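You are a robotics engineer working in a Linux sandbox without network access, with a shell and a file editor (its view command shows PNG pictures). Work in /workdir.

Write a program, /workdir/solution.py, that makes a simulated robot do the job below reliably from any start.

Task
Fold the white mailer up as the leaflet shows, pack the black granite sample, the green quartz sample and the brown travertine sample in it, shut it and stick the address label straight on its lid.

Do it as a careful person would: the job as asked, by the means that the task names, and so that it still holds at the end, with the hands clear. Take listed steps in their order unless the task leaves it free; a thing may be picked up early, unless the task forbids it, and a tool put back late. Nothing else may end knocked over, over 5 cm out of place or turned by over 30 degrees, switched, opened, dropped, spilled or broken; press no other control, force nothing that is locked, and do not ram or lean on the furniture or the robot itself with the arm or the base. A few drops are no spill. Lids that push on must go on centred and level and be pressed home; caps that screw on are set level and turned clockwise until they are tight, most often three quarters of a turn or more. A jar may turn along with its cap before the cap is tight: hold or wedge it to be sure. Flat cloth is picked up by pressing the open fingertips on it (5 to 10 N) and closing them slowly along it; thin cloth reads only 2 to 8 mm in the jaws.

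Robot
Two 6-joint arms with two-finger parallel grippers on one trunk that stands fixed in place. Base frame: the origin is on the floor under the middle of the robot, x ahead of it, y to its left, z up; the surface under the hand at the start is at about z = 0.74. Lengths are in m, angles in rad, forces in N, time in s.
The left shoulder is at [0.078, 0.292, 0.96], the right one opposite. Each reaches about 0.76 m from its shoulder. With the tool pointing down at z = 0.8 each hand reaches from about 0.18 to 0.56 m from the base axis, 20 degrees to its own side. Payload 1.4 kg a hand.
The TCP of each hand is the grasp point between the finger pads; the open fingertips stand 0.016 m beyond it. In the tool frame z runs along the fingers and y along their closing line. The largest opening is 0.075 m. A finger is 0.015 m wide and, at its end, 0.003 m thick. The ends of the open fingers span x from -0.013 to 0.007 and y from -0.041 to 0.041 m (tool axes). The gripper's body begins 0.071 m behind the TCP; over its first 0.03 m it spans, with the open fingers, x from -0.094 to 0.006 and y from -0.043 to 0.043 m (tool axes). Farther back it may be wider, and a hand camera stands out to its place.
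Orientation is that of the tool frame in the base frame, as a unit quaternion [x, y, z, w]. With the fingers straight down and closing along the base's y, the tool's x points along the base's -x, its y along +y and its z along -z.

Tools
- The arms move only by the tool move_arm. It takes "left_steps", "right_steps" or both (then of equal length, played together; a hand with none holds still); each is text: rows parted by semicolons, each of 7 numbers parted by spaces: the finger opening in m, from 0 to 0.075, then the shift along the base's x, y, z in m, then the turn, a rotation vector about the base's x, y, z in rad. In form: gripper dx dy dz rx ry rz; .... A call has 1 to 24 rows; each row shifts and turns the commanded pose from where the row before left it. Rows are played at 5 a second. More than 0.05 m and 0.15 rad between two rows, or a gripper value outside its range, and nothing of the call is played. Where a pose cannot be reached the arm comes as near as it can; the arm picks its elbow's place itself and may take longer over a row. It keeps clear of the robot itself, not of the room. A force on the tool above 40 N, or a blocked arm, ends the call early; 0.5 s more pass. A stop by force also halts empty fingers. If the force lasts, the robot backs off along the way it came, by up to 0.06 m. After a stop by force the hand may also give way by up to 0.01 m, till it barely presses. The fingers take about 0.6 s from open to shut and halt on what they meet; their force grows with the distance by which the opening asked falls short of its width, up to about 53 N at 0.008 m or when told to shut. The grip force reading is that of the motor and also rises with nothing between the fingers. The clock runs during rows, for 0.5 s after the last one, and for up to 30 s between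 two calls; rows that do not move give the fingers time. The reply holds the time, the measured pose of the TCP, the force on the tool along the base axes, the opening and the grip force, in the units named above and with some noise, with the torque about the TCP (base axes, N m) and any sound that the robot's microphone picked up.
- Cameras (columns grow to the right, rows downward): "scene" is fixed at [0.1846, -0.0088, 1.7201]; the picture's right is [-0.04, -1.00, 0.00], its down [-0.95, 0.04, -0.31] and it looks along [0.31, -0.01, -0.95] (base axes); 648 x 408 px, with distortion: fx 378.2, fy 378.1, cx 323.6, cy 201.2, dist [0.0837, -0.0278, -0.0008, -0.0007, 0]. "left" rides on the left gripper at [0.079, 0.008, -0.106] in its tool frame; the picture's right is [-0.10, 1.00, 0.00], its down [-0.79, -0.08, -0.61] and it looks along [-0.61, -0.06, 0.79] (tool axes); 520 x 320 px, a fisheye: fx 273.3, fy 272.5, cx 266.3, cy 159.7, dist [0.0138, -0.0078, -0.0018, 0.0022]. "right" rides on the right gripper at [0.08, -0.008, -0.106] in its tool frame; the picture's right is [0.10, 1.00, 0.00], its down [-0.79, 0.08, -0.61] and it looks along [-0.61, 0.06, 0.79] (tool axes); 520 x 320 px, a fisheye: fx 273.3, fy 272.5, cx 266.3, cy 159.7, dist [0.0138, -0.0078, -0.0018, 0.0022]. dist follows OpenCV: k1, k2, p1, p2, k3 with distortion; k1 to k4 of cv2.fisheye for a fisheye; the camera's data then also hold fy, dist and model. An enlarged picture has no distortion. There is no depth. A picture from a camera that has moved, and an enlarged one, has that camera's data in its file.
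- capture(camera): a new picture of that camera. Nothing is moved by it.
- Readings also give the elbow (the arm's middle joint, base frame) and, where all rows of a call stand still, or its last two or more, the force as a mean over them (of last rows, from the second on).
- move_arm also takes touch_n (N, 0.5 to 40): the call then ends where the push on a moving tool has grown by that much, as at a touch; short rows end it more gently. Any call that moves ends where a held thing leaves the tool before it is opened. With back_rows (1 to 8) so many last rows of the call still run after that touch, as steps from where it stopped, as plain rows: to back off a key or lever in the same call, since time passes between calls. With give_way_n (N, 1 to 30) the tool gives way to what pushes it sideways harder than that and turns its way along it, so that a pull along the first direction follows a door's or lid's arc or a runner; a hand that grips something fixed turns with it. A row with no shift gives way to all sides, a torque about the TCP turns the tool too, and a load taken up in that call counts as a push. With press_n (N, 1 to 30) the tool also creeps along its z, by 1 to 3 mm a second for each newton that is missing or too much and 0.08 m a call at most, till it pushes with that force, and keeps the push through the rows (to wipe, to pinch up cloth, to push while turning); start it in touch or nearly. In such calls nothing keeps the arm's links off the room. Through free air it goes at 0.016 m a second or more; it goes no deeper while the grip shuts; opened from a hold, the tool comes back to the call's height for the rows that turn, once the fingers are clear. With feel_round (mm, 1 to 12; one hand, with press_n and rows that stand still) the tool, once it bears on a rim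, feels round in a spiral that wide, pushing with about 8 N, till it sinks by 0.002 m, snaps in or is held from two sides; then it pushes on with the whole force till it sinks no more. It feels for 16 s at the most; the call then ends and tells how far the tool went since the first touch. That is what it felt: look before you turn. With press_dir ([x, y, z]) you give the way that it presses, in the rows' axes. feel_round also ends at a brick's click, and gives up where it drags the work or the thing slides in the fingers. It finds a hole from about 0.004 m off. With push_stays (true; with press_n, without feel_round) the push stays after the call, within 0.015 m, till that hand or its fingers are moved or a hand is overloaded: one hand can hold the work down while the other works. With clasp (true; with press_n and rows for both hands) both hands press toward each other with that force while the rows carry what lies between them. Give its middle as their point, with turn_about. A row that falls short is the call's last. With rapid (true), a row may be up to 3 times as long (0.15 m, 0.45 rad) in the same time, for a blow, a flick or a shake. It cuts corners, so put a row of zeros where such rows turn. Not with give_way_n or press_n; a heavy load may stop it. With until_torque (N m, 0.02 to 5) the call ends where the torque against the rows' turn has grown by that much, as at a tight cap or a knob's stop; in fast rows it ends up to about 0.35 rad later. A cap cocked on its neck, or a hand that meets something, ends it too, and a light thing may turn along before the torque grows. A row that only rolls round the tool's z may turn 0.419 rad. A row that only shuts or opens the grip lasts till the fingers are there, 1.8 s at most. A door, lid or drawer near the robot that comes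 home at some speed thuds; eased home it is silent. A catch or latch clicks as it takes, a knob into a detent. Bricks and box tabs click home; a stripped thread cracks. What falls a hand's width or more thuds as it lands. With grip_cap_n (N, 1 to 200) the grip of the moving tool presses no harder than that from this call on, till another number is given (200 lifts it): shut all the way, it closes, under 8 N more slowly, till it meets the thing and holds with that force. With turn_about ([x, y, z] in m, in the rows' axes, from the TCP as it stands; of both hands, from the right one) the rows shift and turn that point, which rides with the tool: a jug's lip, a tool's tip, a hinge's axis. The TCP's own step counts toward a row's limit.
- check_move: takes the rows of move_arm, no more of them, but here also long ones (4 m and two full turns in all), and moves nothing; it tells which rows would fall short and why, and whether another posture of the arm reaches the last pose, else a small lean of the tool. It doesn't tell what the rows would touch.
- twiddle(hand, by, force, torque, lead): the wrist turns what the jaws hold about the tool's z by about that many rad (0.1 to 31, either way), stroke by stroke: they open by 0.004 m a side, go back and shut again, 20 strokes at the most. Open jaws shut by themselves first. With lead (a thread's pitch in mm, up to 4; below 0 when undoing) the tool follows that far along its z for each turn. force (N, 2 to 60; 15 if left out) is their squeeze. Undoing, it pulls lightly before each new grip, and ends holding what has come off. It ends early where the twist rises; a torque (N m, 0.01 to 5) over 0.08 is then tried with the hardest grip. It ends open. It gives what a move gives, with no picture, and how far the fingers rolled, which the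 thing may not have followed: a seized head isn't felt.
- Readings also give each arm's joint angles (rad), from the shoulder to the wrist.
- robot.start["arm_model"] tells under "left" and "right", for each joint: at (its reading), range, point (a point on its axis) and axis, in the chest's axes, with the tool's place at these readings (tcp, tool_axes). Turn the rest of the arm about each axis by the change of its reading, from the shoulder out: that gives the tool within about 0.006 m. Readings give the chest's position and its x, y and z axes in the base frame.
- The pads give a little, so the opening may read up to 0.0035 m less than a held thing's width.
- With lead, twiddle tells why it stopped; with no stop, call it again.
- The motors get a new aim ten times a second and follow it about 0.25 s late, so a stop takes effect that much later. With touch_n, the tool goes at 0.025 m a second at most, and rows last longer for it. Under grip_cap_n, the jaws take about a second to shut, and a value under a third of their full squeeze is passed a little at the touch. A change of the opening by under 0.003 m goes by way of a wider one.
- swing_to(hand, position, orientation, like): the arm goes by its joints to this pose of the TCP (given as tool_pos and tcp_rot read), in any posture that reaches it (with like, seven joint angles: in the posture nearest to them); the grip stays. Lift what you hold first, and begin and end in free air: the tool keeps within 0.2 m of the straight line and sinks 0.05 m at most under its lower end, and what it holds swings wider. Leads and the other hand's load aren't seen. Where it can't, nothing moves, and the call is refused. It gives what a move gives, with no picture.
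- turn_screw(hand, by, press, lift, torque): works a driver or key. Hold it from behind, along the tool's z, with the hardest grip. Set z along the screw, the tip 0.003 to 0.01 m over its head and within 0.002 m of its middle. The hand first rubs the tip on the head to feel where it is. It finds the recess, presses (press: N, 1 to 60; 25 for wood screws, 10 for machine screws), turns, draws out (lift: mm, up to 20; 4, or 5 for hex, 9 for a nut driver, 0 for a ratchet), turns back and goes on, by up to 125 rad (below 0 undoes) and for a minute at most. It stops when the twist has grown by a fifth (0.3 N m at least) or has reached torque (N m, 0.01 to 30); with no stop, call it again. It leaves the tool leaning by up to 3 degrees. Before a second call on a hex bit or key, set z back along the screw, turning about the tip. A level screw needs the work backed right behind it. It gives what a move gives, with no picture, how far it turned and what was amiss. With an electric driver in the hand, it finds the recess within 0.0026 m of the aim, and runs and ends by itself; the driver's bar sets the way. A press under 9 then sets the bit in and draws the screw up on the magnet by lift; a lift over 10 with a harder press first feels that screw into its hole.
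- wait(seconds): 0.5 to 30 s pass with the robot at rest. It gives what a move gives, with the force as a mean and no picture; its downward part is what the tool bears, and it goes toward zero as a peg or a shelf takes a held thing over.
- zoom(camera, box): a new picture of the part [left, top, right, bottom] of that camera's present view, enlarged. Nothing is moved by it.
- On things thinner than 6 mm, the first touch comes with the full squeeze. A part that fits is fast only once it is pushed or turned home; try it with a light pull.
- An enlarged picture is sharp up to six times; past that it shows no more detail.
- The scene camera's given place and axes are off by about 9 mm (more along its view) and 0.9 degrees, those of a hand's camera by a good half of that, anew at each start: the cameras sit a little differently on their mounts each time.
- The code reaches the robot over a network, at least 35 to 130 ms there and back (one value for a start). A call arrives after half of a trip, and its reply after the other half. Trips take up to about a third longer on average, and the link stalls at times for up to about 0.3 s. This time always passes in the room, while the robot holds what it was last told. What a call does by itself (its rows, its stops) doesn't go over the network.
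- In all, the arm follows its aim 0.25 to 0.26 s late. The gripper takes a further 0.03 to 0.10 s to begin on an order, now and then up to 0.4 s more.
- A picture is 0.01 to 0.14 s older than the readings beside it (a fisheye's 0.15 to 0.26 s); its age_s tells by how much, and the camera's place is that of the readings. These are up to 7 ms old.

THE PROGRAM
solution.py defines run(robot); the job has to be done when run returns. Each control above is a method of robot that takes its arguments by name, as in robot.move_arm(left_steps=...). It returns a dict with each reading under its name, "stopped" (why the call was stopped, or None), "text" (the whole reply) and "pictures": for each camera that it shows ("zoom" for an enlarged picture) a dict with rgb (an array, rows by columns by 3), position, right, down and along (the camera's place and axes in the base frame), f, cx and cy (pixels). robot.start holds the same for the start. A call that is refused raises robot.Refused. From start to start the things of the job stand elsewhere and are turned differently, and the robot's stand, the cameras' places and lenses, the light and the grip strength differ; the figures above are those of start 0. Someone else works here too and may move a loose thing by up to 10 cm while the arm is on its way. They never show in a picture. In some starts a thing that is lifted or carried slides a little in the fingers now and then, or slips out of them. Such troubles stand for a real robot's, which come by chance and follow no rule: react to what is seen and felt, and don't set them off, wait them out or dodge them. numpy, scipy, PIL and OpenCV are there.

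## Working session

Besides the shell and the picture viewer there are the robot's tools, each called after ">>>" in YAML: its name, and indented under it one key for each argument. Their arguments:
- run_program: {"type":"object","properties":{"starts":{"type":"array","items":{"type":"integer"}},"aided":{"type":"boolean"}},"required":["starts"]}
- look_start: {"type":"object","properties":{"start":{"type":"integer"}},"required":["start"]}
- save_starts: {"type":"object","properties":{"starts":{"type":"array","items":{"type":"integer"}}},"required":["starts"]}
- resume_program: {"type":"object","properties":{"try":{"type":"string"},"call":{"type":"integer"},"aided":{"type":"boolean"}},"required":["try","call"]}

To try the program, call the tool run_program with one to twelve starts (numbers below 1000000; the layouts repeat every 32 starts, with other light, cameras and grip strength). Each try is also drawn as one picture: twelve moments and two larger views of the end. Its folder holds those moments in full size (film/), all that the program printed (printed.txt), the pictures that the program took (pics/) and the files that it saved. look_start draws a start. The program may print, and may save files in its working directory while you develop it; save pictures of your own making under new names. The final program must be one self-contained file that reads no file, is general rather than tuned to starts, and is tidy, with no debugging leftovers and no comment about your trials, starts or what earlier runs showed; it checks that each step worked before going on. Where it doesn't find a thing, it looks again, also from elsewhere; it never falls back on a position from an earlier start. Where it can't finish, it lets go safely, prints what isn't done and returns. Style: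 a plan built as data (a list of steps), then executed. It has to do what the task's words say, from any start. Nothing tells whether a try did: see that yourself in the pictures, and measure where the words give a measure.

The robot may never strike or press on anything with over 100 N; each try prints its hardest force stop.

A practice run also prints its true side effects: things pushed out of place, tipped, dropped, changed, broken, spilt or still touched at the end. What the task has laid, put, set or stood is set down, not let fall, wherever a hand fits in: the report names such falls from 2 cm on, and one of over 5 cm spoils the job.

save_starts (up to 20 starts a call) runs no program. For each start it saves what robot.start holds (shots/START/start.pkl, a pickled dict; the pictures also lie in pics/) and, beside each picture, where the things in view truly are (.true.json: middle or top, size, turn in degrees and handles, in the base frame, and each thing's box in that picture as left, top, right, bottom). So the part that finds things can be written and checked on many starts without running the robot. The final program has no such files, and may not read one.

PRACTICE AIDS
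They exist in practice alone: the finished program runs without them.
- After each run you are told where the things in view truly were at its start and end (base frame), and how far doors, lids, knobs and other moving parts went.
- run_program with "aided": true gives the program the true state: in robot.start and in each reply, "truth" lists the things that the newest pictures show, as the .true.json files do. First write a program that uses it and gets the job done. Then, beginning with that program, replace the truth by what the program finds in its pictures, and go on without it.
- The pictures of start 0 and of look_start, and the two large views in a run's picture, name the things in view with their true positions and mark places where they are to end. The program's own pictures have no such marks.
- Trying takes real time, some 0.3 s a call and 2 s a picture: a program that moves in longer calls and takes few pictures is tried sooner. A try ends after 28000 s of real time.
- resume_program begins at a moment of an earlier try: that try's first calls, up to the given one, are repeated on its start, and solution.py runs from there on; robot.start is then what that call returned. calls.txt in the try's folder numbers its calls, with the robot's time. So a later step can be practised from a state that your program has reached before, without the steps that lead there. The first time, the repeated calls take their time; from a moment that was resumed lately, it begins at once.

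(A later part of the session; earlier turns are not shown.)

```bash
cd /workdir; cat src/a_geom.py src/b_arms.py dev/aid.py
```

```text
"""Folds the mailer, packs the three stone samples, shuts the lid and sticks the label on.

Lengths are in mm and angles in degrees; poses are 4 x 4 matrices.  A hand's pose is that of
the point between its fingertips.  The mailer's frame has u to the right and v toward the lid.
"""
import re

import cv2
import numpy as np
from scipy import ndimage, optimize
from scipy.spatial.transform import Rotation

L, R = "left", "right"
SIDE = {L: -1, R: 1}
OTHER = {L: R, R: L}
EX, EY, UP = np.eye(3)
TABLE = 740.0
CARD = 3.0
TIP = 16.0
WIDE = 75.0


# ---------------------------------------------------------------- geometry

def unit(v):
    v = np.asarray(v, float)
    return v / np.linalg.norm(v)


def shift(*d):
    T = np.eye(4)
    T[:3, 3] = d[0] if len(d) == 1 else d
    return T


def turn(axis, angle, about=(0, 0, 0)):
    T = np.eye(4)
    T[:3, :3] = Rotation.from_rotvec(unit(axis) * np.radians(angle)).as_matrix()
    T[:3, 3] = about - T[:3, :3] @ about
    return T


def frame(at, z, y):
    z = unit(z)
    y = unit(y - z * np.dot(y, z))
    T = shift(at)
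    T[:3, :3] = np.column_stack([np.cross(y, z), y, z])
    return T


def inverse(T):
    return np.linalg.inv(T)


def apply(T, points):
    return np.asarray(points, float) @ T[:3, :3].T + T[:3, 3]


def rotvec(T):
    return np.degrees(Rotation.from_matrix(T[:3, :3]).as_rotvec())


def heading(angle):
    return np.array([np.cos(np.radians(angle)), np.sin(np.radians(angle)), 0.0])


def yaw_of(T):
    return np.degrees(np.arctan2(T[1, 0], T[0, 0]))


def wrap(angle, period=360.0):
    return (angle + period / 2) % period - period / 2


def lying(x, y, yaw, z=TABLE + CARD / 2):
    return shift(x, y, z) @ turn(UP, yaw)


# ---------------------------------------------------------------- the mailer

def blank():
    """The panels of the flat blank: name -> (parent, point on the crease, way out, outline)."""
    def both(half):
        return half + [(-u, v) for u, v in half[::-1]]

    panels = {
        "base": (None, None, None, both([(83.2, -54), (83.2, 54)])),
        "front": ("base", (0, -54), (0, -1), both([(80.3, -128.5), (80.3, -54)])),
        "back": ("base", (0, 54), (0, 1), both([(80.3, 54), (80.3, 128.5)])),
        "lid": ("back", (0, 128.5), (0, 1), both([(72.3, 128.5), (72.3, 233)])),
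        "flap": ("lid", (0, 233), (0, 1), both([(67.3, 233), (67.3, 279), (60.9, 294.6), (45.3, 301)])),
    }
    ear = [(80, 57), (129.3, 57), (129.3, 110.5), (104.5, 125), (80, 126)]
    wing = [(72.3, 130.3), (96, 136.6), (114, 149), (137.5, 175.5), (137.5, 203), (72.3, 225.5)]
    for side, s in SIDE.items():
        for name, parent, at, outline in (
                ("outer", "base", 83.2, [(83.2, -55.2), (158.2, -55.2), (158.2, 55.2), (83.2, 55.2)]),
                ("top", side + " outer", 158.2, [(158.2, -51), (165, -51), (165, 51), (158.2, 51)]),
                ("inner", side + " top", 165, [(165, -51), (237.3, -48), (237.3, 48), (165, 51)]),
                ("back ear", "back", 80, ear),
                ("front ear", "front", 80, [(u, -v) for u, v in ear[::-1]]),
                ("wing", "lid", 72.3, wing)):
            panels[side + " " + name] = (parent, (s * at, 0), (s, 0), [(s * u, v) for u, v in outline[::s]])
    return panels


PANELS = blank()


class Mailer:
    """The pose of the mailer's base and the angle of each crease."""

    def __init__(self, pose, angles=None):
        self.pose = pose
        self.angles = dict(angles or {})

    def bent(self, angles):
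        return Mailer(self.pose, {**self.angles, **angles})

    def at(self, pose):
        return Mailer(pose, self.angles)

    def panel(self, name):
        """The transform from the flat blank to where this panel is."""
        parent, point, out, _ = PANELS[name]
        if parent is None:
            return self.pose
        return self.panel(parent) @ turn(np.cross([*out, 0], UP), self.angles.get(name, 0.0), np.array([*point, 0.0]))

    def point(self, name, u, v, w=0.0):
        return apply(self.panel(name), (u, v, w))

    def grip(self, name, u, v, way, flip=1):
        """A hand with the panel between its fingers, which point along `way` in the flat blank."""
        return self.panel(name) @ frame((u, v, 0), heading(way), flip * UP)


# ---------------------------------------------------------------- the arms

SHOULDER = {L: np.array([60.0, 300, 960]), R: np.array([60.0, -300, 960])}
UPPER_ARM, FOREARM, WRIST_LINK = 264.0, np.array([245.0, 60.0]), 74.0
WRIST = np.array([-44.0, 0, -182.3])


class Trouble(Exception):
    """A step did not work out."""


def joints_for(hand, T):
    """The arm's joint angles (rad) for a hand pose, and how many degrees they keep from their ends."""
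    wrist = apply(T, WRIST) - SHOULDER[hand]
    swing = np.arctan2(wrist[1], wrist[0])
    out = heading(np.degrees(swing))
    z = T[:3, 2]
    sideways = np.arcsin(np.clip(z @ np.cross(UP, out), -1, 1))
    pitch = np.arctan2(-z[2], z @ out)
    top = np.sin(pitch) * out + np.cos(pitch) * UP
    roll = np.arctan2(np.cross(T[:3, 0], top) @ z, -T[:3, 0] @ top)
    far = wrist @ out - 20 - WRIST_LINK * np.cos(pitch)
    high = wrist[2] + WRIST_LINK * np.sin(pitch)
    span, lower = np.hypot(far, high), np.linalg.norm(FOREARM)
    lift = np.arctan2(far, high) - np.arccos(np.clip((UPPER_ARM ** 2 + span ** 2 - lower ** 2) / (2 * UPPER_ARM * span), -1, 1))
    slope = np.arctan2(UPPER_ARM * np.cos(lift) - high, far - UPPER_ARM * np.sin(lift)) + np.arctan2(FOREARM[1], FOREARM[0])
    q = np.array([swing, lift, slope - lift + np.pi / 2, pitch - slope, sideways, roll])
    spare = np.array([170, 103, 86.5, 88, 88, 118]) - np.abs(np.degrees(q) - [0, 15, 88.5, 0, 0, 0])
    return q, min(spare.min(), UPPER_ARM + lower - 8 - span)


def pose_for(hand, q):
    out = heading(np.degrees(q[0]))

    def axes(slope):
        return np.cos(slope) * out - np.sin(slope) * UP, np.sin(slope) * out + np.cos(slope) * UP

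    slope = q[1] + q[2] - np.pi / 2
    along, top = axes(slope + q[3])
    wrist = SHOULDER[hand] + 20 * out + UPPER_ARM * axes(q[1])[1] + FOREARM @ axes(slope) + WRIST_LINK * along
    z = np.cos(q[4]) * along + np.sin(q[4]) * np.cross(UP, out)
    return frame(wrist, z, np.cross(top, z)) @ turn(UP, np.degrees(q[5])) @ shift(-WRIST)


class Arms:
    """Moves the hands through poses and keeps track of what they were last told."""

    def __init__(self, robot):
        self.robot = robot
        self.reply = robot.start
        self.carrying = False
        self.aim = {hand: self.pose(hand) for hand in SIDE}
        self.gap = {hand: min(WIDE, self.opening(hand)) for hand in SIDE}

    def pose(self, hand):
        T = shift(1000 * np.array(self.reply[hand + "_tool_pos"]))
        T[:3, :3] = Rotation.from_quat(self.reply[hand + "_tcp_rot"]).as_matrix()
        return T @ shift(0, 0, TIP)

    def opening(self, hand):
        return 1000 * self.reply[hand + "_opening"]

    def force(self, hand):
        return np.array(self.reply[hand + "_wrist_force"])

    def _rows(self, paths, gaps, step):
        """The rows of move_arm for these poses, and for each row the number of the pose it leads to."""
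        rows, leads_to = {hand: [] for hand in paths}, []
        for i in range(len(next(iter(paths.values())))):
            legs = {}
            for hand, poses in paths.items():
                a, b = (T @ shift(0, 0, -TIP) for T in (poses[i - 1] if i else self.aim[hand], poses[i]))
                legs[hand] = np.r_[(b - a)[:3, 3] / 1000, np.radians(rotvec(b @ inverse(a)))]
            size = max(max(np.linalg.norm(leg[:3]) * 1000, np.linalg.norm(leg[3:]) * 220) for leg in legs.values())
            count = max(1, int(np.ceil(size / step)))
            leads_to += [i] * count
            for hand, leg in legs.items():
                rows[hand] += [" ".join("%.6f" % x for x in (gaps[hand][i] / 1000, *leg / count))] * count
        return rows, leads_to

    def move(self, paths, gaps=None, step=30, **options):
        """Runs the hands through their lists of poses; True where a touch ended it."""
        gaps = {hand: np.broadcast_to((gaps or {}).get(hand, self.gap[hand]), len(poses)) for hand, poses in paths.items()}
        rows, leads_to = self._rows(paths, gaps, step)
        self.gap.update({hand: gaps[hand][-1] for hand in paths})
        for first in range(0, len(leads_to), 24):
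            self.reply = self.robot.move_arm(**{hand + "_steps": ";".join(rows[hand][first:first + 24]) for hand in rows}, **options)
            why = self.reply["stopped"]
            short = "out of reach" in self.reply["text"]
            if why or short:
                self.aim.update({hand: self.pose(hand) for hand in paths})
                if why and "left the tool" in why and not self.carrying:
                    row = re.search(r"row (\d+)", why)
                    rest = leads_to[min(first + (int(row.group(1)) if row else 1), len(leads_to)) - 1]
                    return self.move({hand: paths[hand][rest:] for hand in paths}, {hand: gaps[hand][rest:] for hand in paths}, step, **options)
                if short or "touch_n" not in options:
                    raise Trouble(why or "a pose is out of reach")
                return True
        self.aim.update({hand: poses[-1] for hand, poses in paths.items()})
        return False

    def go(self, hand, *poses, gap=None, **options):
        return self.move({hand: poses}, None if gap is None else {hand: gap}, **options)

    def swing(self, goals, gaps=None):
        """Goes by the joints, so that no wrist runs into its end on the way."""
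        for hand in goals:
            self.unload(hand)
        ends = {hand: (joints_for(hand, self.aim[hand])[0], joints_for(hand, T)[0]) for hand, T in goals.items()}
        count = 1 + int(max(np.abs(b - a).max() for a, b in ends.values()) / 0.25)
        self.move({hand: [pose_for(hand, a + (b - a) * (i + 1) / count) for i in range(count)] for hand, (a, b) in ends.items()}, gaps)

    def jaws(self, hand, gap, **options):
        self.go(hand, *[self.aim[hand]] * 3, gap=gap, **options)

    def settle(self, goals, rounds=1):
        """Makes up for what the soft joints fall short of the goals."""
        for _ in range(rounds):
            self.move({hand: [T @ inverse(self.pose(hand)) @ self.aim[hand]] for hand, T in goals.items()})

    def unload(self, hand):
        """Takes the place of a hand that bears nothing as what it was told."""
        self.aim[hand] = self.pose(hand)

    def press(self, hand, force):
        """Lets a hand that touches something bear down on it from now on."""
        self.go(hand, *[self.aim[hand]] * 8, press_n=force, press_dir=[0, 0, -1], push_stays=True)
        self.unload(hand)
import sys; sys.path.insert(0,'/workdir/dev')
from plan import *
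exec(open('/workdir/src/b_arms.py').read())
NAMES={'front wall':'front','back wall':'back','lid':'lid'}
for s_ in SIDE: NAMES.update({s_+' outer wall':s_+' outer',s_+' wall top':s_+' top',s_+' inner wall':s_+' inner',s_+' front ear':s_+' front ear',s_+' back ear':s_+' back ear',s_+' lid wing':s_+' wing'})
MID={'base':(0,0),'front':(0,-91.3),'back':(0,91.3),'lid':(0,181),'flap':(0,266)}
for s_,k_ in SIDE.items(): MID.update({s_+' outer':(k_*121,0),s_+' top':(k_*161.8,0),s_+' inner':(k_*202,0),s_+' front ear':(k_*104,-90.2),s_+' back ear':(k_*104,90.2),s_+' wing':(k_*99.3,181)})
def pname(n):
    n=n.replace('white mailer ','')
    return NAMES.get(n,'flap' if 'flap' in n else None)
class Truth:
    def __init__(s): s.M=None; s.things={}
    def __call__(s,reply):
        T={t['name']:t for t in reply.get('truth',[])}; s.things.update(T); s.seen=set()
        m=T.get('white mailer')
        if s.M is None: s.M=Mailer(lying(*(1000*np.array(m['centre'][:2])),m['yaw']))
        A=dict(s.M.angles); obs=[]
        for n,t in T.items():
            k=pname(n)
            if k and 'now' in t: A[k]=t['now']; obs.append((k,t)); s.seen.add(k)
        M0=Mailer(np.eye(4),A); P=[];Q=[]
        def known(k): return k=='base' or (k in s.seen and known(PANELS[k][0]))
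        for k,t in obs:
            if known(k): P.append(M0.point(k,*MID[k])); Q.append(np.array(t['centre'])*1000+[0,0,0.3])
        if m and 'lid' not in s.seen and False: P.append(np.zeros(3)); Q.append(np.array(m['centre'])*1000)
        if len(P)>=3:
            P=np.array(P);Q=np.array(Q); r=Rotation.align_vectors(Q-Q.mean(0),P-P.mean(0))[0].as_matrix()
            X=np.eye(4); X[:3,:3]=r; X[:3,3]=Q.mean(0)-r@P.mean(0); s.err=np.abs(apply(X,P)-Q).max()
        else: X=s.M.pose; s.err=-1
        if m and m['centre'][2]<0.7435:
            fl=[t for k,t in obs if PANELS[k][0]=='base' and 'axis' in t]; yaw=m['yaw']
            X0=lying(*(1000*np.array(m['centre'][:2])),yaw)
            if len(P)>=3:
                a_=P[:,:2]-P[:,:2].mean(0); b_=Q[:,:2]-Q[:,:2].mean(0); y2=np.degrees(np.arctan2((a_[:,0]*b_[:,1]-a_[:,1]*b_[:,0]).sum(),(a_*b_).sum()))
                if abs(wrap(y2-yaw))<1: X0=lying(*(1000*np.array(m['centre'][:2])),y2)
            X=X0
        s.M=Mailer(X,A); return s.M
def euler(T): return Rotation.from_matrix(T[:3,:3]).as_euler('ZXY',degrees=True)
def posed(x,y,z,yaw,pitch=0,roll=0): return shift(x,y,z)@turn(UP,yaw)@turn(EX,pitch)@turn(EY,roll)
def sh(n): return ''.join(w[0] for w in n.split()).upper() if ' ' in n else n
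def f1(v,n=0): return '('+' '.join('%.*f'%(n,x) for x in v)+')'
class Dev:
    def __init__(s,robot):
        sys.stdout=open('log.txt','w',buffering=1); s.a=Arms(robot); s.T=Truth(); s.r=robot
        if 'truth' in robot.start: s.T(robot.start)
    def M(s): return s.T(s.a.reply)
    def box(s,tag=''):
        M=s.M(); snd=[l for l in s.a.reply['text'].split('\n') if 'sound' in l or 'click' in l or 'thud' in l]
        print('  ',tag,'t=%.0f'%s.a.reply.get('time_s',0),f1(M.pose[:3,3]),f1(euler(M.pose)),'e%.0f'%s.T.err,' '.join('%s=%.0f%s'%(sh(k),v,'' if k in s.T.seen else '?') for k,v in sorted(M.angles.items()) if abs(v)>0.7),*snd)
    def hand(s,h,tag='',M=None):
        a=s.a; P=a.pose(h); D=P@inverse(a.aim[h])
        print(tag,h[0].upper(),f1(P[:3,3]),'d',f1(P[:3,3]-a.aim[h][:3,3]),f1(rotvec(D)),'F',f1(a.force(h)),'g%.1f'%a.opening(h))
    def inhand(s,h,name):
        X=inverse(s.M().panel(name))@s.a.pose(h)
        print('   ',h,'in',name,f1(X[:3,3]),'z',f1(X[:3,2],2),'y',f1(X[:3,1],2))

def guarded(f):
    def run(robot):
        D=Dev(robot)
        try: f(D)
        except Trouble as e:
            print('TROUBLE',e); print(*[l[:300] for l in D.a.reply['text'].split('\n') if 'reach' in l or 'joint angles' in l],sep='\n'); D.hand(L); D.hand(R); D.box('end')
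            import traceback; print(''.join(traceback.format_tb(e.__traceback__)[1:3])[-600:])
    return run
```

```bash
cd /workdir; cat dev/s027.py dev/s030.py dev/s032.py dev/s034.py dev/s042.py dev/s044.py dev/fit.py solution.py
```

```text
import sys; sys.path.insert(0,'/workdir/dev')
from fast import *
def down(x,y,z): return frame((x,y,z),-UP,EY)
def first(D,M):
    a=D.a
    a.swing({L:down(300,330,930),R:down(330,-230,930)},{R:0})
    H=M.pose@frame((35,0,1.5),(-0.35,0,-1),-EX)
    a.swing({R:shift(0,0,50)@H}); a.go(R,shift(0,0,15)@H); a.go(R,shift(0,0,-15)@H,touch_n=7); a.press(R,20)
    g=60
    def P(s,h,lean,skew,yaw,cx=-6):
        return M.pose@shift(-237.3+s,0,h-1.5)@turn(EY,-lean)@turn(UP,-yaw)@turn(EX,skew)@frame((0,0,0),-UP,EX*-1)@shift(-cx,-g/2,0)
    a.swing({L:P(-14,60,12,-4,10)},{L:g}); a.unload(L); a.go(L,P(-14,15,12,-4,10)); a.go(L,P(-14,-15,12,-4,10),touch_n=6)
    z0=(a.pose(L)-P(-14,0,12,-4,10))[2,3]; S=shift(0,0,z0)
    a.go(L,*[S@P(*x) for x in [(20,-1,12,-4,10),(23,30,12,-4,10)]],step=6); D.box('lift')
    a.go(L,*[S@P(*x) for x in [(23,30,12,30,10),(23,30,12,30,-10),(23,30,25,0,-10,6),(23,28,45,0,0,6),(25,26,64,0,0,6),(45,18,64,0,0,6)]],step=14); D.box('walk')
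    a.go(L,M.bent({'left outer':8,'left top':9,'left inner':9}).grip('left inner',-194,0,0,-1),gap=25,step=10); a.jaws(L,0); D.box('grip'); D.inhand(L,'left inner')
    a.go(R,shift(0,0,80)@a.aim[R]); a.swing({R:down(300,-330,950)},{R:60})
def carried(T,A): return Mailer(T,droop(T,A))
def GL(M): return M.grip('left inner',-194,0,0,-1)
def front(D,M):
    a=D.a
    a.go(L,shift(0,0,170)@a.aim[L],step=20); D.box('up')
    P0=np.array((428,-3,960,-40,-18,32.)); P1=np.array((439,-32,958,-77,59,25.))
    def at(t,ang): return carried(fposed(*(P0+(P1-P0)*t)),{'front':ang})
    def GR(m): return m.grip('front',50,-96,90,-1)
    m=at(0,0); a.swing({L:GL(m),R:GR(m)@shift(0,0,-70)}); a.settle({L:GL(m)}); D.box('P0'); print(m.angles); D.r.capture(camera='scene'); D.r.capture(camera='right')
    print('err of R grip',f1((inverse(GR(m))@GR(D.M()))[:3,3]))
    a.go(R,GR(m)); a.jaws(R,0); D.box('gripped'); D.inhand(R,'front')
    for ts in ((.1,.2,.3),(.4,.5,.6),(.7,.8,.9,1)):
        ms=[at(t,135*t) for t in ts]; a.move({L:[GL(m) for m in ms],R:[GR(m) for m in ms]},step=20); D.box('tw'); D.hand(L); D.hand(R)
    D.r.capture(camera='scene')
    ms=[at(t,135*t) for t in (.9,.8,.7,.63)]; a.move({L:[GL(m) for m in ms],R:[GR(m) for m in ms]},step=20); D.box('back')
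    a.jaws(R,40); a.go(R,a.aim[R]@shift(0,0,-70)); D.box('free'); D.inhand(L,'left inner'); D.r.capture(camera='scene')
def run(robot):
    D=Dev(robot); a=D.a; M=D.M(); D.box()
    first(D,M); front(D,M)
import sys; sys.path.insert(0,'/workdir/dev')
from s027 import *
def hinged(x,y,h,yaw,slope,p): return shift(x,y,TABLE+h)@turn(UP,yaw)@turn(EY,slope)@turn(EX,p)@shift(0,-54,0)
def back(D,hold=20):
    a=D.a
    def G(x,h,yaw,slope,p): return GL(Mailer(hinged(x,-63,h,yaw,slope,p)))
    a.swing({L:G(450,270,-86,20,-45),R:down(250,-380,960)}); D.box('start'); D.r.capture(camera='scene')
    for x in ((435,170,-89,16,-50),(410,100,-91,12,-58),(400,70,-93,10,-75),(400,55,-94,8,-95),(400,45,-94,8,-115),(400,45,-94,8,-135),(400,45,-94,8,-145)):
        a.go(L,G(*x),step=20); D.box(str(x)); D.hand(L); print(f1(np.degrees(a.reply['left_joint angles'])))
    D.r.capture(camera='scene'); D.r.wait(seconds=hold)
    for x in ((400,50,-94,8,-115),(400,60,-94,10,-90),(400,110,-92,14,-70),(420,180,-86,20,-30),(420,180,-80,20,0)):
        a.go(L,G(*x),step=20); D.box(str(x))
    D.r.capture(camera='scene')
import sys; sys.path.insert(0,'/workdir/dev')
from s030 import *
def tool(h,at,out,fwd,spin):
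    z=-unit([np.tan(np.radians(out)),np.tan(np.radians(fwd)),1]); T=frame(at,z,np.cross(z,heading(spin-90)))
    if h==L: T=np.diag([-1,1,1,1.])@T@np.diag([1,-1,1,1.])
    return T
def setdown(D,B):
    a=D.a; G=GL(Mailer(B,{'left outer':8,'left top':9,'left inner':9}))
    a.swing({L:shift(0,0,150)@G}); a.go(L,shift(0,0,10)@G,step=15); a.settle({L:G}); D.box('down'); a.jaws(L,30); a.go(L,a.aim[L]@shift(0,0,-55),step=15); a.go(L,shift(0,0,100)@a.aim[L]); D.box('let go')
def hold(D,h,M,u=35,v=0,out=35,fwd=0,spin=70):
    a=D.a; H=M.pose@tool(h,(u,v,1.5),out,fwd,spin); U=shift(0,0,110)@H
    a.swing({h:U},{h:0}); a.go(h,shift(0,0,20)@H); a.settle({h:shift(0,0,20)@H}); a.go(h,shift(0,0,-30)@a.aim[h],touch_n=7); a.press(h,18); D.hand(h,'hold')
EAR={'front':((32,-12,-60),(25,0,-60),(22,18,-60)),'back':((45,0,-20),(38,-12,-40),(30,-25,-60))}
def ear(D,h,end,peak=140,wait=8):
    a=D.a; M=D.M(); n='%s %s ear'%(h,end); j=-1 if end=='front' else 1; w0=M.angles[end]
    def P(ang,w=-5,r=120):
        wall=np.interp(ang,(0,20,60,100),(w0,w0+12,w0+12,w0))
        m=Mailer(np.eye(4),M.angles).bent({n:ang,end:wall}); p0,p1=(m.point(n,SIDE[h]*r,j*x,w)*[SIDE[h],1,1] for x in (57,100))
        tip=p0+(p1-p0)*max((12-p0[2])/(p1[2]-p0[2]),0.2)
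        return M.pose@tool(h,tip,*[np.interp(ang,(0,75,150),c) for c in zip(*EAR[end])])
    S=P(0,-16); U=shift(0,0,30)@S@shift(0,0,-70); a.swing({h:U},{h:0}); a.go(h,shift(0,0,10)@S); a.settle({h:S}); D.hand(h,'at ear'); off=shift((a.aim[h]-S)[:3,3])
    for angs in ((0,20),(40,),(60,80),(100,120),(peak,)):
        a.go(h,*[off@P(x) for x in angs],step=12); D.box(n+str(angs)); D.hand(h)
    D.r.wait(seconds=wait)
    a.go(h,*[off@P(x) for x in (115,90,65,50)],step=15); a.go(h,shift(0,0,30)@off@P(45,-12)@shift(0,0,-70)); D.box('rest')
import sys; sys.path.insert(0,'/workdir/dev')
from s032 import *
def mir(T): return np.diag([-1,1,1,1.])@T@np.diag([1,-1,1,1.])
def sided(h,T): return T if h==R else mir(T)
def raise_side(D,h):
    a=D.a; M=D.M(); g=60
    def P(s,hh,lean,skew,yaw,cx=-6):
        return M.pose@sided(h,mir(shift(-237.3+s,0,hh-1.5)@turn(EY,-lean)@turn(UP,-yaw)@turn(EX,skew)@frame((0,0,0),-UP,-EX)@shift(-cx,-g/2,0)))
    a.swing({h:P(-14,110,12,-4,10)},{h:g}); a.go(h,P(-14,15,12,-4,10)); a.settle({h:P(-14,15,12,-4,10)}); o=(a.aim[h]-P(-14,15,12,-4,10))[:3,3]; a.go(h,shift(0,0,-30)@a.aim[h],touch_n=6)
    z0=(a.pose(h)-P(-14,0,12,-4,10))[2,3]; S=shift(o[0],o[1],z0); print('z0',z0,o)
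    a.go(h,*[S@P(*x) for x in [(20,-1,12,-4,10),(23,30,12,-4,10)]],step=6); D.box('lift')
    a.go(h,*[S@P(*x) for x in [(23,30,12,30,10),(23,30,12,30,-10),(23,30,25,0,-10,6),(23,30,45,0,0,6),(35,35,50,0,0,6)]],step=14); D.box('walk')
    def Q(phi,lean,r=118): return M.pose@sided(h,tool(R,(83+r*np.cos(np.radians(phi))+3,0,r*np.sin(np.radians(phi))),lean,0,0)@shift(0,g/2,0))
    for phi,lean in ((30,50),(45,45),(60,40),(75,30),(90,20),(102,10)):
        a.go(h,Q(phi,lean),step=15); D.box('phi %d'%phi)
    D.r.wait(seconds=6); a.go(h,Q(80,25),Q(60,40),Q(45,45),step=15); a.go(h,a.aim[h]@shift(0,0,-60)); D.box('raised')
def roll_side(D,h,v=-5):
    a=D.a; M=D.M()
    def Q(u,hh,lean,fwd,g=75): return M.pose@sided(h,tool(R,(u,v,hh),lean,fwd,0)@shift(0,-g/2,0))
    phi=np.radians(50); S=Q(83+130*np.cos(phi)+25,130*np.sin(phi)-10,30,-10)
    a.go(h,S@shift(0,0,-70)@shift(0,-30,0),gap=75); a.go(h,S@shift(0,-30,0),S); a.settle({h:S}); off=shift((a.aim[h]-S)[:3,3]); D.box('outside')
    for x in ((125,122,25,-15),(88,132,20,-20),(55,125,20,-25),(33,106,20,-25),(22,80,20,-25),(18,55,10,-25),(16,30,3,-25),(16,14,0,-25)):
        a.go(h,off@Q(*x),step=12); D.box(str(x)); D.hand(h)
    D.r.capture(camera=h); D.r.capture(camera='scene')
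    for g in (55,40,28,18,10,6):
        a.go(h,off@Q(86-g,14,0,-25,g),gap=g,step=8,grip_cap_n=25); D.box('g %d'%g); D.hand(h)
    D.r.capture(camera=h)
    a.go(h,off@Q(60,14,0,-25,40),gap=40); D.box('open'); a.go(h,shift(0,0,100)@a.aim[h]); D.box('done'); D.r.capture(camera=h); D.r.capture(camera='scene')
def curl(D,h,M,off,v=-5):
    a=D.a
    def Q(u,hh,lean,fwd,g=75): return M.pose@sided(h,tool(R,(u,v,hh),lean,fwd,0)@shift(0,-g/2,0))
    for th,lean,g in ((200,12,75),(220,5,58),(235,0,44),(248,0,32),(258,0,22)):
        u,hh=80+57*np.cos(np.radians(th))-2,79+57*np.sin(np.radians(th))
        a.go(h,off@Q(u,hh,lean,-25,g),gap=g,step=8,grip_cap_n=25); D.box('th %d'%th); D.hand(h)
    for g in (14,9,5):
        a.go(h,*[off@Q(80+g/2-g,23,0,-25,g)]*2,gap=g,step=8); D.box('g %d'%g); D.hand(h); print(a.reply[h+'_gripper_force'])
    D.r.capture(camera=h)
    a.go(h,*[off@Q(65,23,0,-25,30)]*3,gap=30); D.box('open'); a.go(h,shift(0,0,100)@a.aim[h]); D.box('done'); D.r.capture(camera=h); D.r.capture(camera='scene')
import sys; sys.path.insert(0,'/workdir/dev')
from s034 import *
def wall(D,h,w0,force=20,wait=8):
    a=D.a; M=D.M(); n='front'; keys=(45,90,150); ori=((-35,10,-37,80),(-35,30,-40,65),(-35,25,-25,40))
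    def P(ang,w=-5):
        u,*o=[np.interp(ang,keys,c) for c in zip(*ori)]
        return M.pose@tool(h,Mailer(np.eye(4),{n:ang}).point(n,u,-119,w),*o)
    S=P(w0,-20); U=shift(0,0,60)@S
    a.swing({h:U},{h:0}); a.go(h,S); D.hand(h,'at wall'); D.box()
    for angs in ((w0,w0+15),(105,),(115,128)):
        a.go(h,*[P(x) for x in angs],step=12); D.box(n+str(angs)); D.hand(h)
    for x in (138,146,152,158,164,170):
        a.go(h,P(x),step=4); D.box(n+str(x)); D.hand(h)
        if a.force(h)[2]>force: break
    D.r.wait(seconds=wait); D.box('held')
    a.go(h,*[P(x) for x in (135,115,95,80)],step=15); a.go(h,P(75,-20)); a.go(h,shift(0,0,60)@a.aim[h]); D.box('rest')
def ear(D,h,end,e0=0,peak=145,wait=8):
    a=D.a; M=D.M(); n='%s %s ear'%(h,end); j=-1 if end=='front' else 1; w0=M.angles[end]
    def P(ang,w=-5,r=120):
        wall=np.interp(ang,(0,20,60,100),(w0,min(w0+12,93),min(w0+12,93),w0))
        m=Mailer(np.eye(4),M.angles).bent({n:ang,end:wall}); p0,p1=(m.point(n,SIDE[h]*r,j*x,w)*[SIDE[h],1,1] for x in (57,100))
        tip=p0+(p1-p0)*max((14-p0[2])/(p1[2]-p0[2]),0.2)
        return M.pose@tool(h,tip,*[np.interp(ang,(0,75,150),c) for c in zip(*EAR[end])])
    S=P(e0,-16); U=shift(0,0,30)@S@shift(0,0,-70); a.swing({h:U},{h:0}); a.go(h,shift(0,0,20)@S); a.settle({h:shift(0,0,20)@S}); off=shift((a.aim[h]-shift(0,0,20)@S)[:3,3]); D.hand(h,'at ear')
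    a.go(h,off@S)
    for angs in ((e0,20),(40,),(60,80),(100,120),(peak,)):
        a.go(h,*[off@P(x) for x in angs],step=12); D.box(n+str(angs))
    D.r.wait(seconds=wait)
    a.go(h,*[off@P(x) for x in (115,90,65,50)],step=15); a.go(h,shift(0,0,30)@off@P(45,-12)@shift(0,0,-70)); D.box('rest')
import sys; sys.path.insert(0,'/workdir/dev')
from s042 import *
def hover(D,h,T,up=25,gap=None,high=100):
    a=D.a; a.swing({h:shift(0,0,high)@T},None if gap is None else {h:gap}); U=shift(0,0,up)@T; a.go(h,U); a.settle({h:U}); return shift((a.aim[h]-U)[:3,3])
def backup(D,h,w0):
    a=D.a; M=D.M()
    def G(th,e=86): return M.pose@tool(h,Mailer(np.eye(4),{'back':th,'right back ear':e}).point('right back ear',108,95,0),0,max(-44,-44+(92-th)*0.8),0)
    off=hover(D,h,G(w0),55,22); a.go(h,off@G(w0),step=12); a.jaws(h,0,grip_cap_n=30); D.box('gripped ear')
    for th in (w0+12,85,95,103):
        a.go(h,off@G(th,89),step=6); D.box('th %d'%th); D.hand(h)
def straddle(D,h):
    a=D.a; M=D.M(); H=M.pose@tool(h,(85,-3,1.5),0,-29,0)
    off=hover(D,h,H,80,34,130); a.go(h,off@shift(0,0,15)@H,step=15); D.box('around'); a.go(h,off@shift(0,0,-20)@H,touch_n=7); a.press(h,16); D.box('straddle'); D.hand(h)
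def clamp(D,h,force=10):
    a=D.a; M=D.M(); H=M.pose@tool(h,(80.5,-3,1.5),0,-29,0)
    a.go(h,shift(0,0,12)@a.aim[h]); a.unload(h); a.go(h,shift(0,0,6)@H); a.settle({h:shift(0,0,5)@H}); a.jaws(h,0,grip_cap_n=force); a.jaws(h,0); D.box('shut'); a.go(h,shift(0,0,-25)@a.aim[h],touch_n=7); a.press(h,18); D.box('clamped'); D.hand(h); print(a.reply[h+'_gripper_force'])
def frontup(D,h,w0):
    a=D.a; M=D.M()
    def P(ang,w=-5): return M.pose@tool(h,Mailer(np.eye(4),{'front':ang}).point('front',25,-116,w),40,-35,60)
    off=hover(D,h,P(w0,-20),25,0,70); a.go(h,off@P(w0,-20))
    for x in (85,92,100):
        a.go(h,off@P(x),step=6); D.box('front %d'%x); D.hand(h)
    a.go(h,off@P(70,-15)); a.go(h,shift(0,0,70)@a.aim[h]); D.box('front left')
def roll(D,h,v=-5):
    a=D.a; M=D.M()
    def Q(u,hh,lean,g=75): return M.pose@sided(h,tool(R,(u,v,hh),lean,-25,0)@shift(0,-g/2,0))
    S=Q(190,92,30); a.swing({h:S@shift(0,-30,-70)},{h:75}); a.go(h,S@shift(0,-30,0),S); a.settle({h:S}); off=shift((a.aim[h]-S)[:3,3]); D.box('outside')
    for x in ((125,122,25),(88,132,20),(55,125,20),(33,106,20),(22,80,20)):
        a.go(h,off@Q(*x),step=12); D.box(str(x))
    for th,lean,g in ((200,12,75),(220,5,58),(235,0,44),(248,0,32),(258,0,22)):
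        u,hh=80+57*np.cos(np.radians(th))-2,79+57*np.sin(np.radians(th))
        a.go(h,off@Q(u,hh,lean,g),gap=g,step=8,grip_cap_n=25); D.box('th %d'%th)
    for g in (14,10,5):
        a.go(h,*[off@Q(80-g/2,23,0,g)]*3,gap=g,step=8); D.box('g %d'%g); D.hand(h)
    a.go(h,*[off@Q(65,23,0,30)]*3,gap=30); D.box('open'); a.go(h,shift(0,0,100)@a.aim[h]); D.box('done'); D.r.capture(camera=h)
import sys; sys.path.insert(0,'/workdir/dev')
from s034 import *
def ftool(h,at,out,fwd,spin):
    z=-np.array([np.tan(np.radians(out)),np.tan(np.radians(fwd)),1]); z/=np.linalg.norm(z); a=np.radians(spin-90); y=cross(z,(np.cos(a),np.sin(a),0)); y/=np.linalg.norm(y)
    T=np.eye(4); T[:3,0]=cross(y,z); T[:3,1]=y; T[:3,2]=z; T[:3,3]=at
    if h==L: T[0]*=-1; T[:,1]*=-1
    return T
def fit(h,B,states,keys,x0,other=None,g=0,iters=40,fw=4,pen=None,skip=(),show=True,s0=15):
    """states: list of (t, angles, tip (mirrored coords)); keys: t of keyframes"""
    S=[Shape(B,A) for _,A,_ in states]; O=None if other is None else margins(OTHER[h],other[0],other[1],None)[1]
    def ev(x):
        x=np.reshape(x,(-1,3)); res=[]
        for (t,A,tip),s in zip(states,S):
            p=[np.interp(t,keys,c) for c in x.T]; m,b=margins(h,B@ftool(h,tip,*p),g,s,skip); m['fing']*=fw
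            if O is not None: m['other']=between(b,O)
            res.append(m)
        return res
    def f(x):
        v=np.array([list(m.values()) for m in ev(x)]); d=np.diff(np.reshape(x,(-1,3)),axis=0)
        return np.log(np.exp(-np.clip(v,-100,100)/5).sum())*5+0.0005*(d**2).sum()+(pen(np.reshape(x,(-1,3))) if pen else 0)
    v,x=cma(f,np.ravel(x0),[s0]*np.size(x0),iters,16); print('score %.1f'%-v,np.round(x.reshape(-1,3)).astype(int).tolist())
    if show:
        for (t,_,_),m in zip(states,ev(x)): print('  ',t,' '.join('%s %.0f'%kv for kv in m.items()))
    return x.reshape(-1,3)
import sys; sys.path.insert(0,'/workdir/dev')
from s044 import *
@guarded
def run(D):
    a=D.a; D.T.M=Mailer(posed(388,-59,741.5,-89),{'front':74,'back':61,'right front ear':76,'right back ear':78}); a.gap[L]=0; a.gap[R]=0
    a.go(L,shift(0,0,120)@a.aim[L]); a.swing({L:down(300,200,930)}); M=D.M(); hold(D,R,M,30,-10,15,-15,30)
    ear(D,L,'front',0,145,5); ear(D,L,'back',0,145,5); D.r.capture(camera='scene')
    a.go(R,shift(0,0,130)@a.aim[R]); a.swing({R:down(330,-250,950)}); straddle(D,L); backup(D,R,62); clamp(D,L); a.jaws(R,22); a.go(R,a.aim[R]@shift(0,0,-30),shift(0,0,60)@a.aim[R]@shift(0,0,-50)); D.box('R off'); D.r.capture(camera='scene')
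    frontup(D,R,72); D.r.capture(camera='scene'); raise_side(D,R); D.r.capture(camera='scene'); roll(D,R)
```

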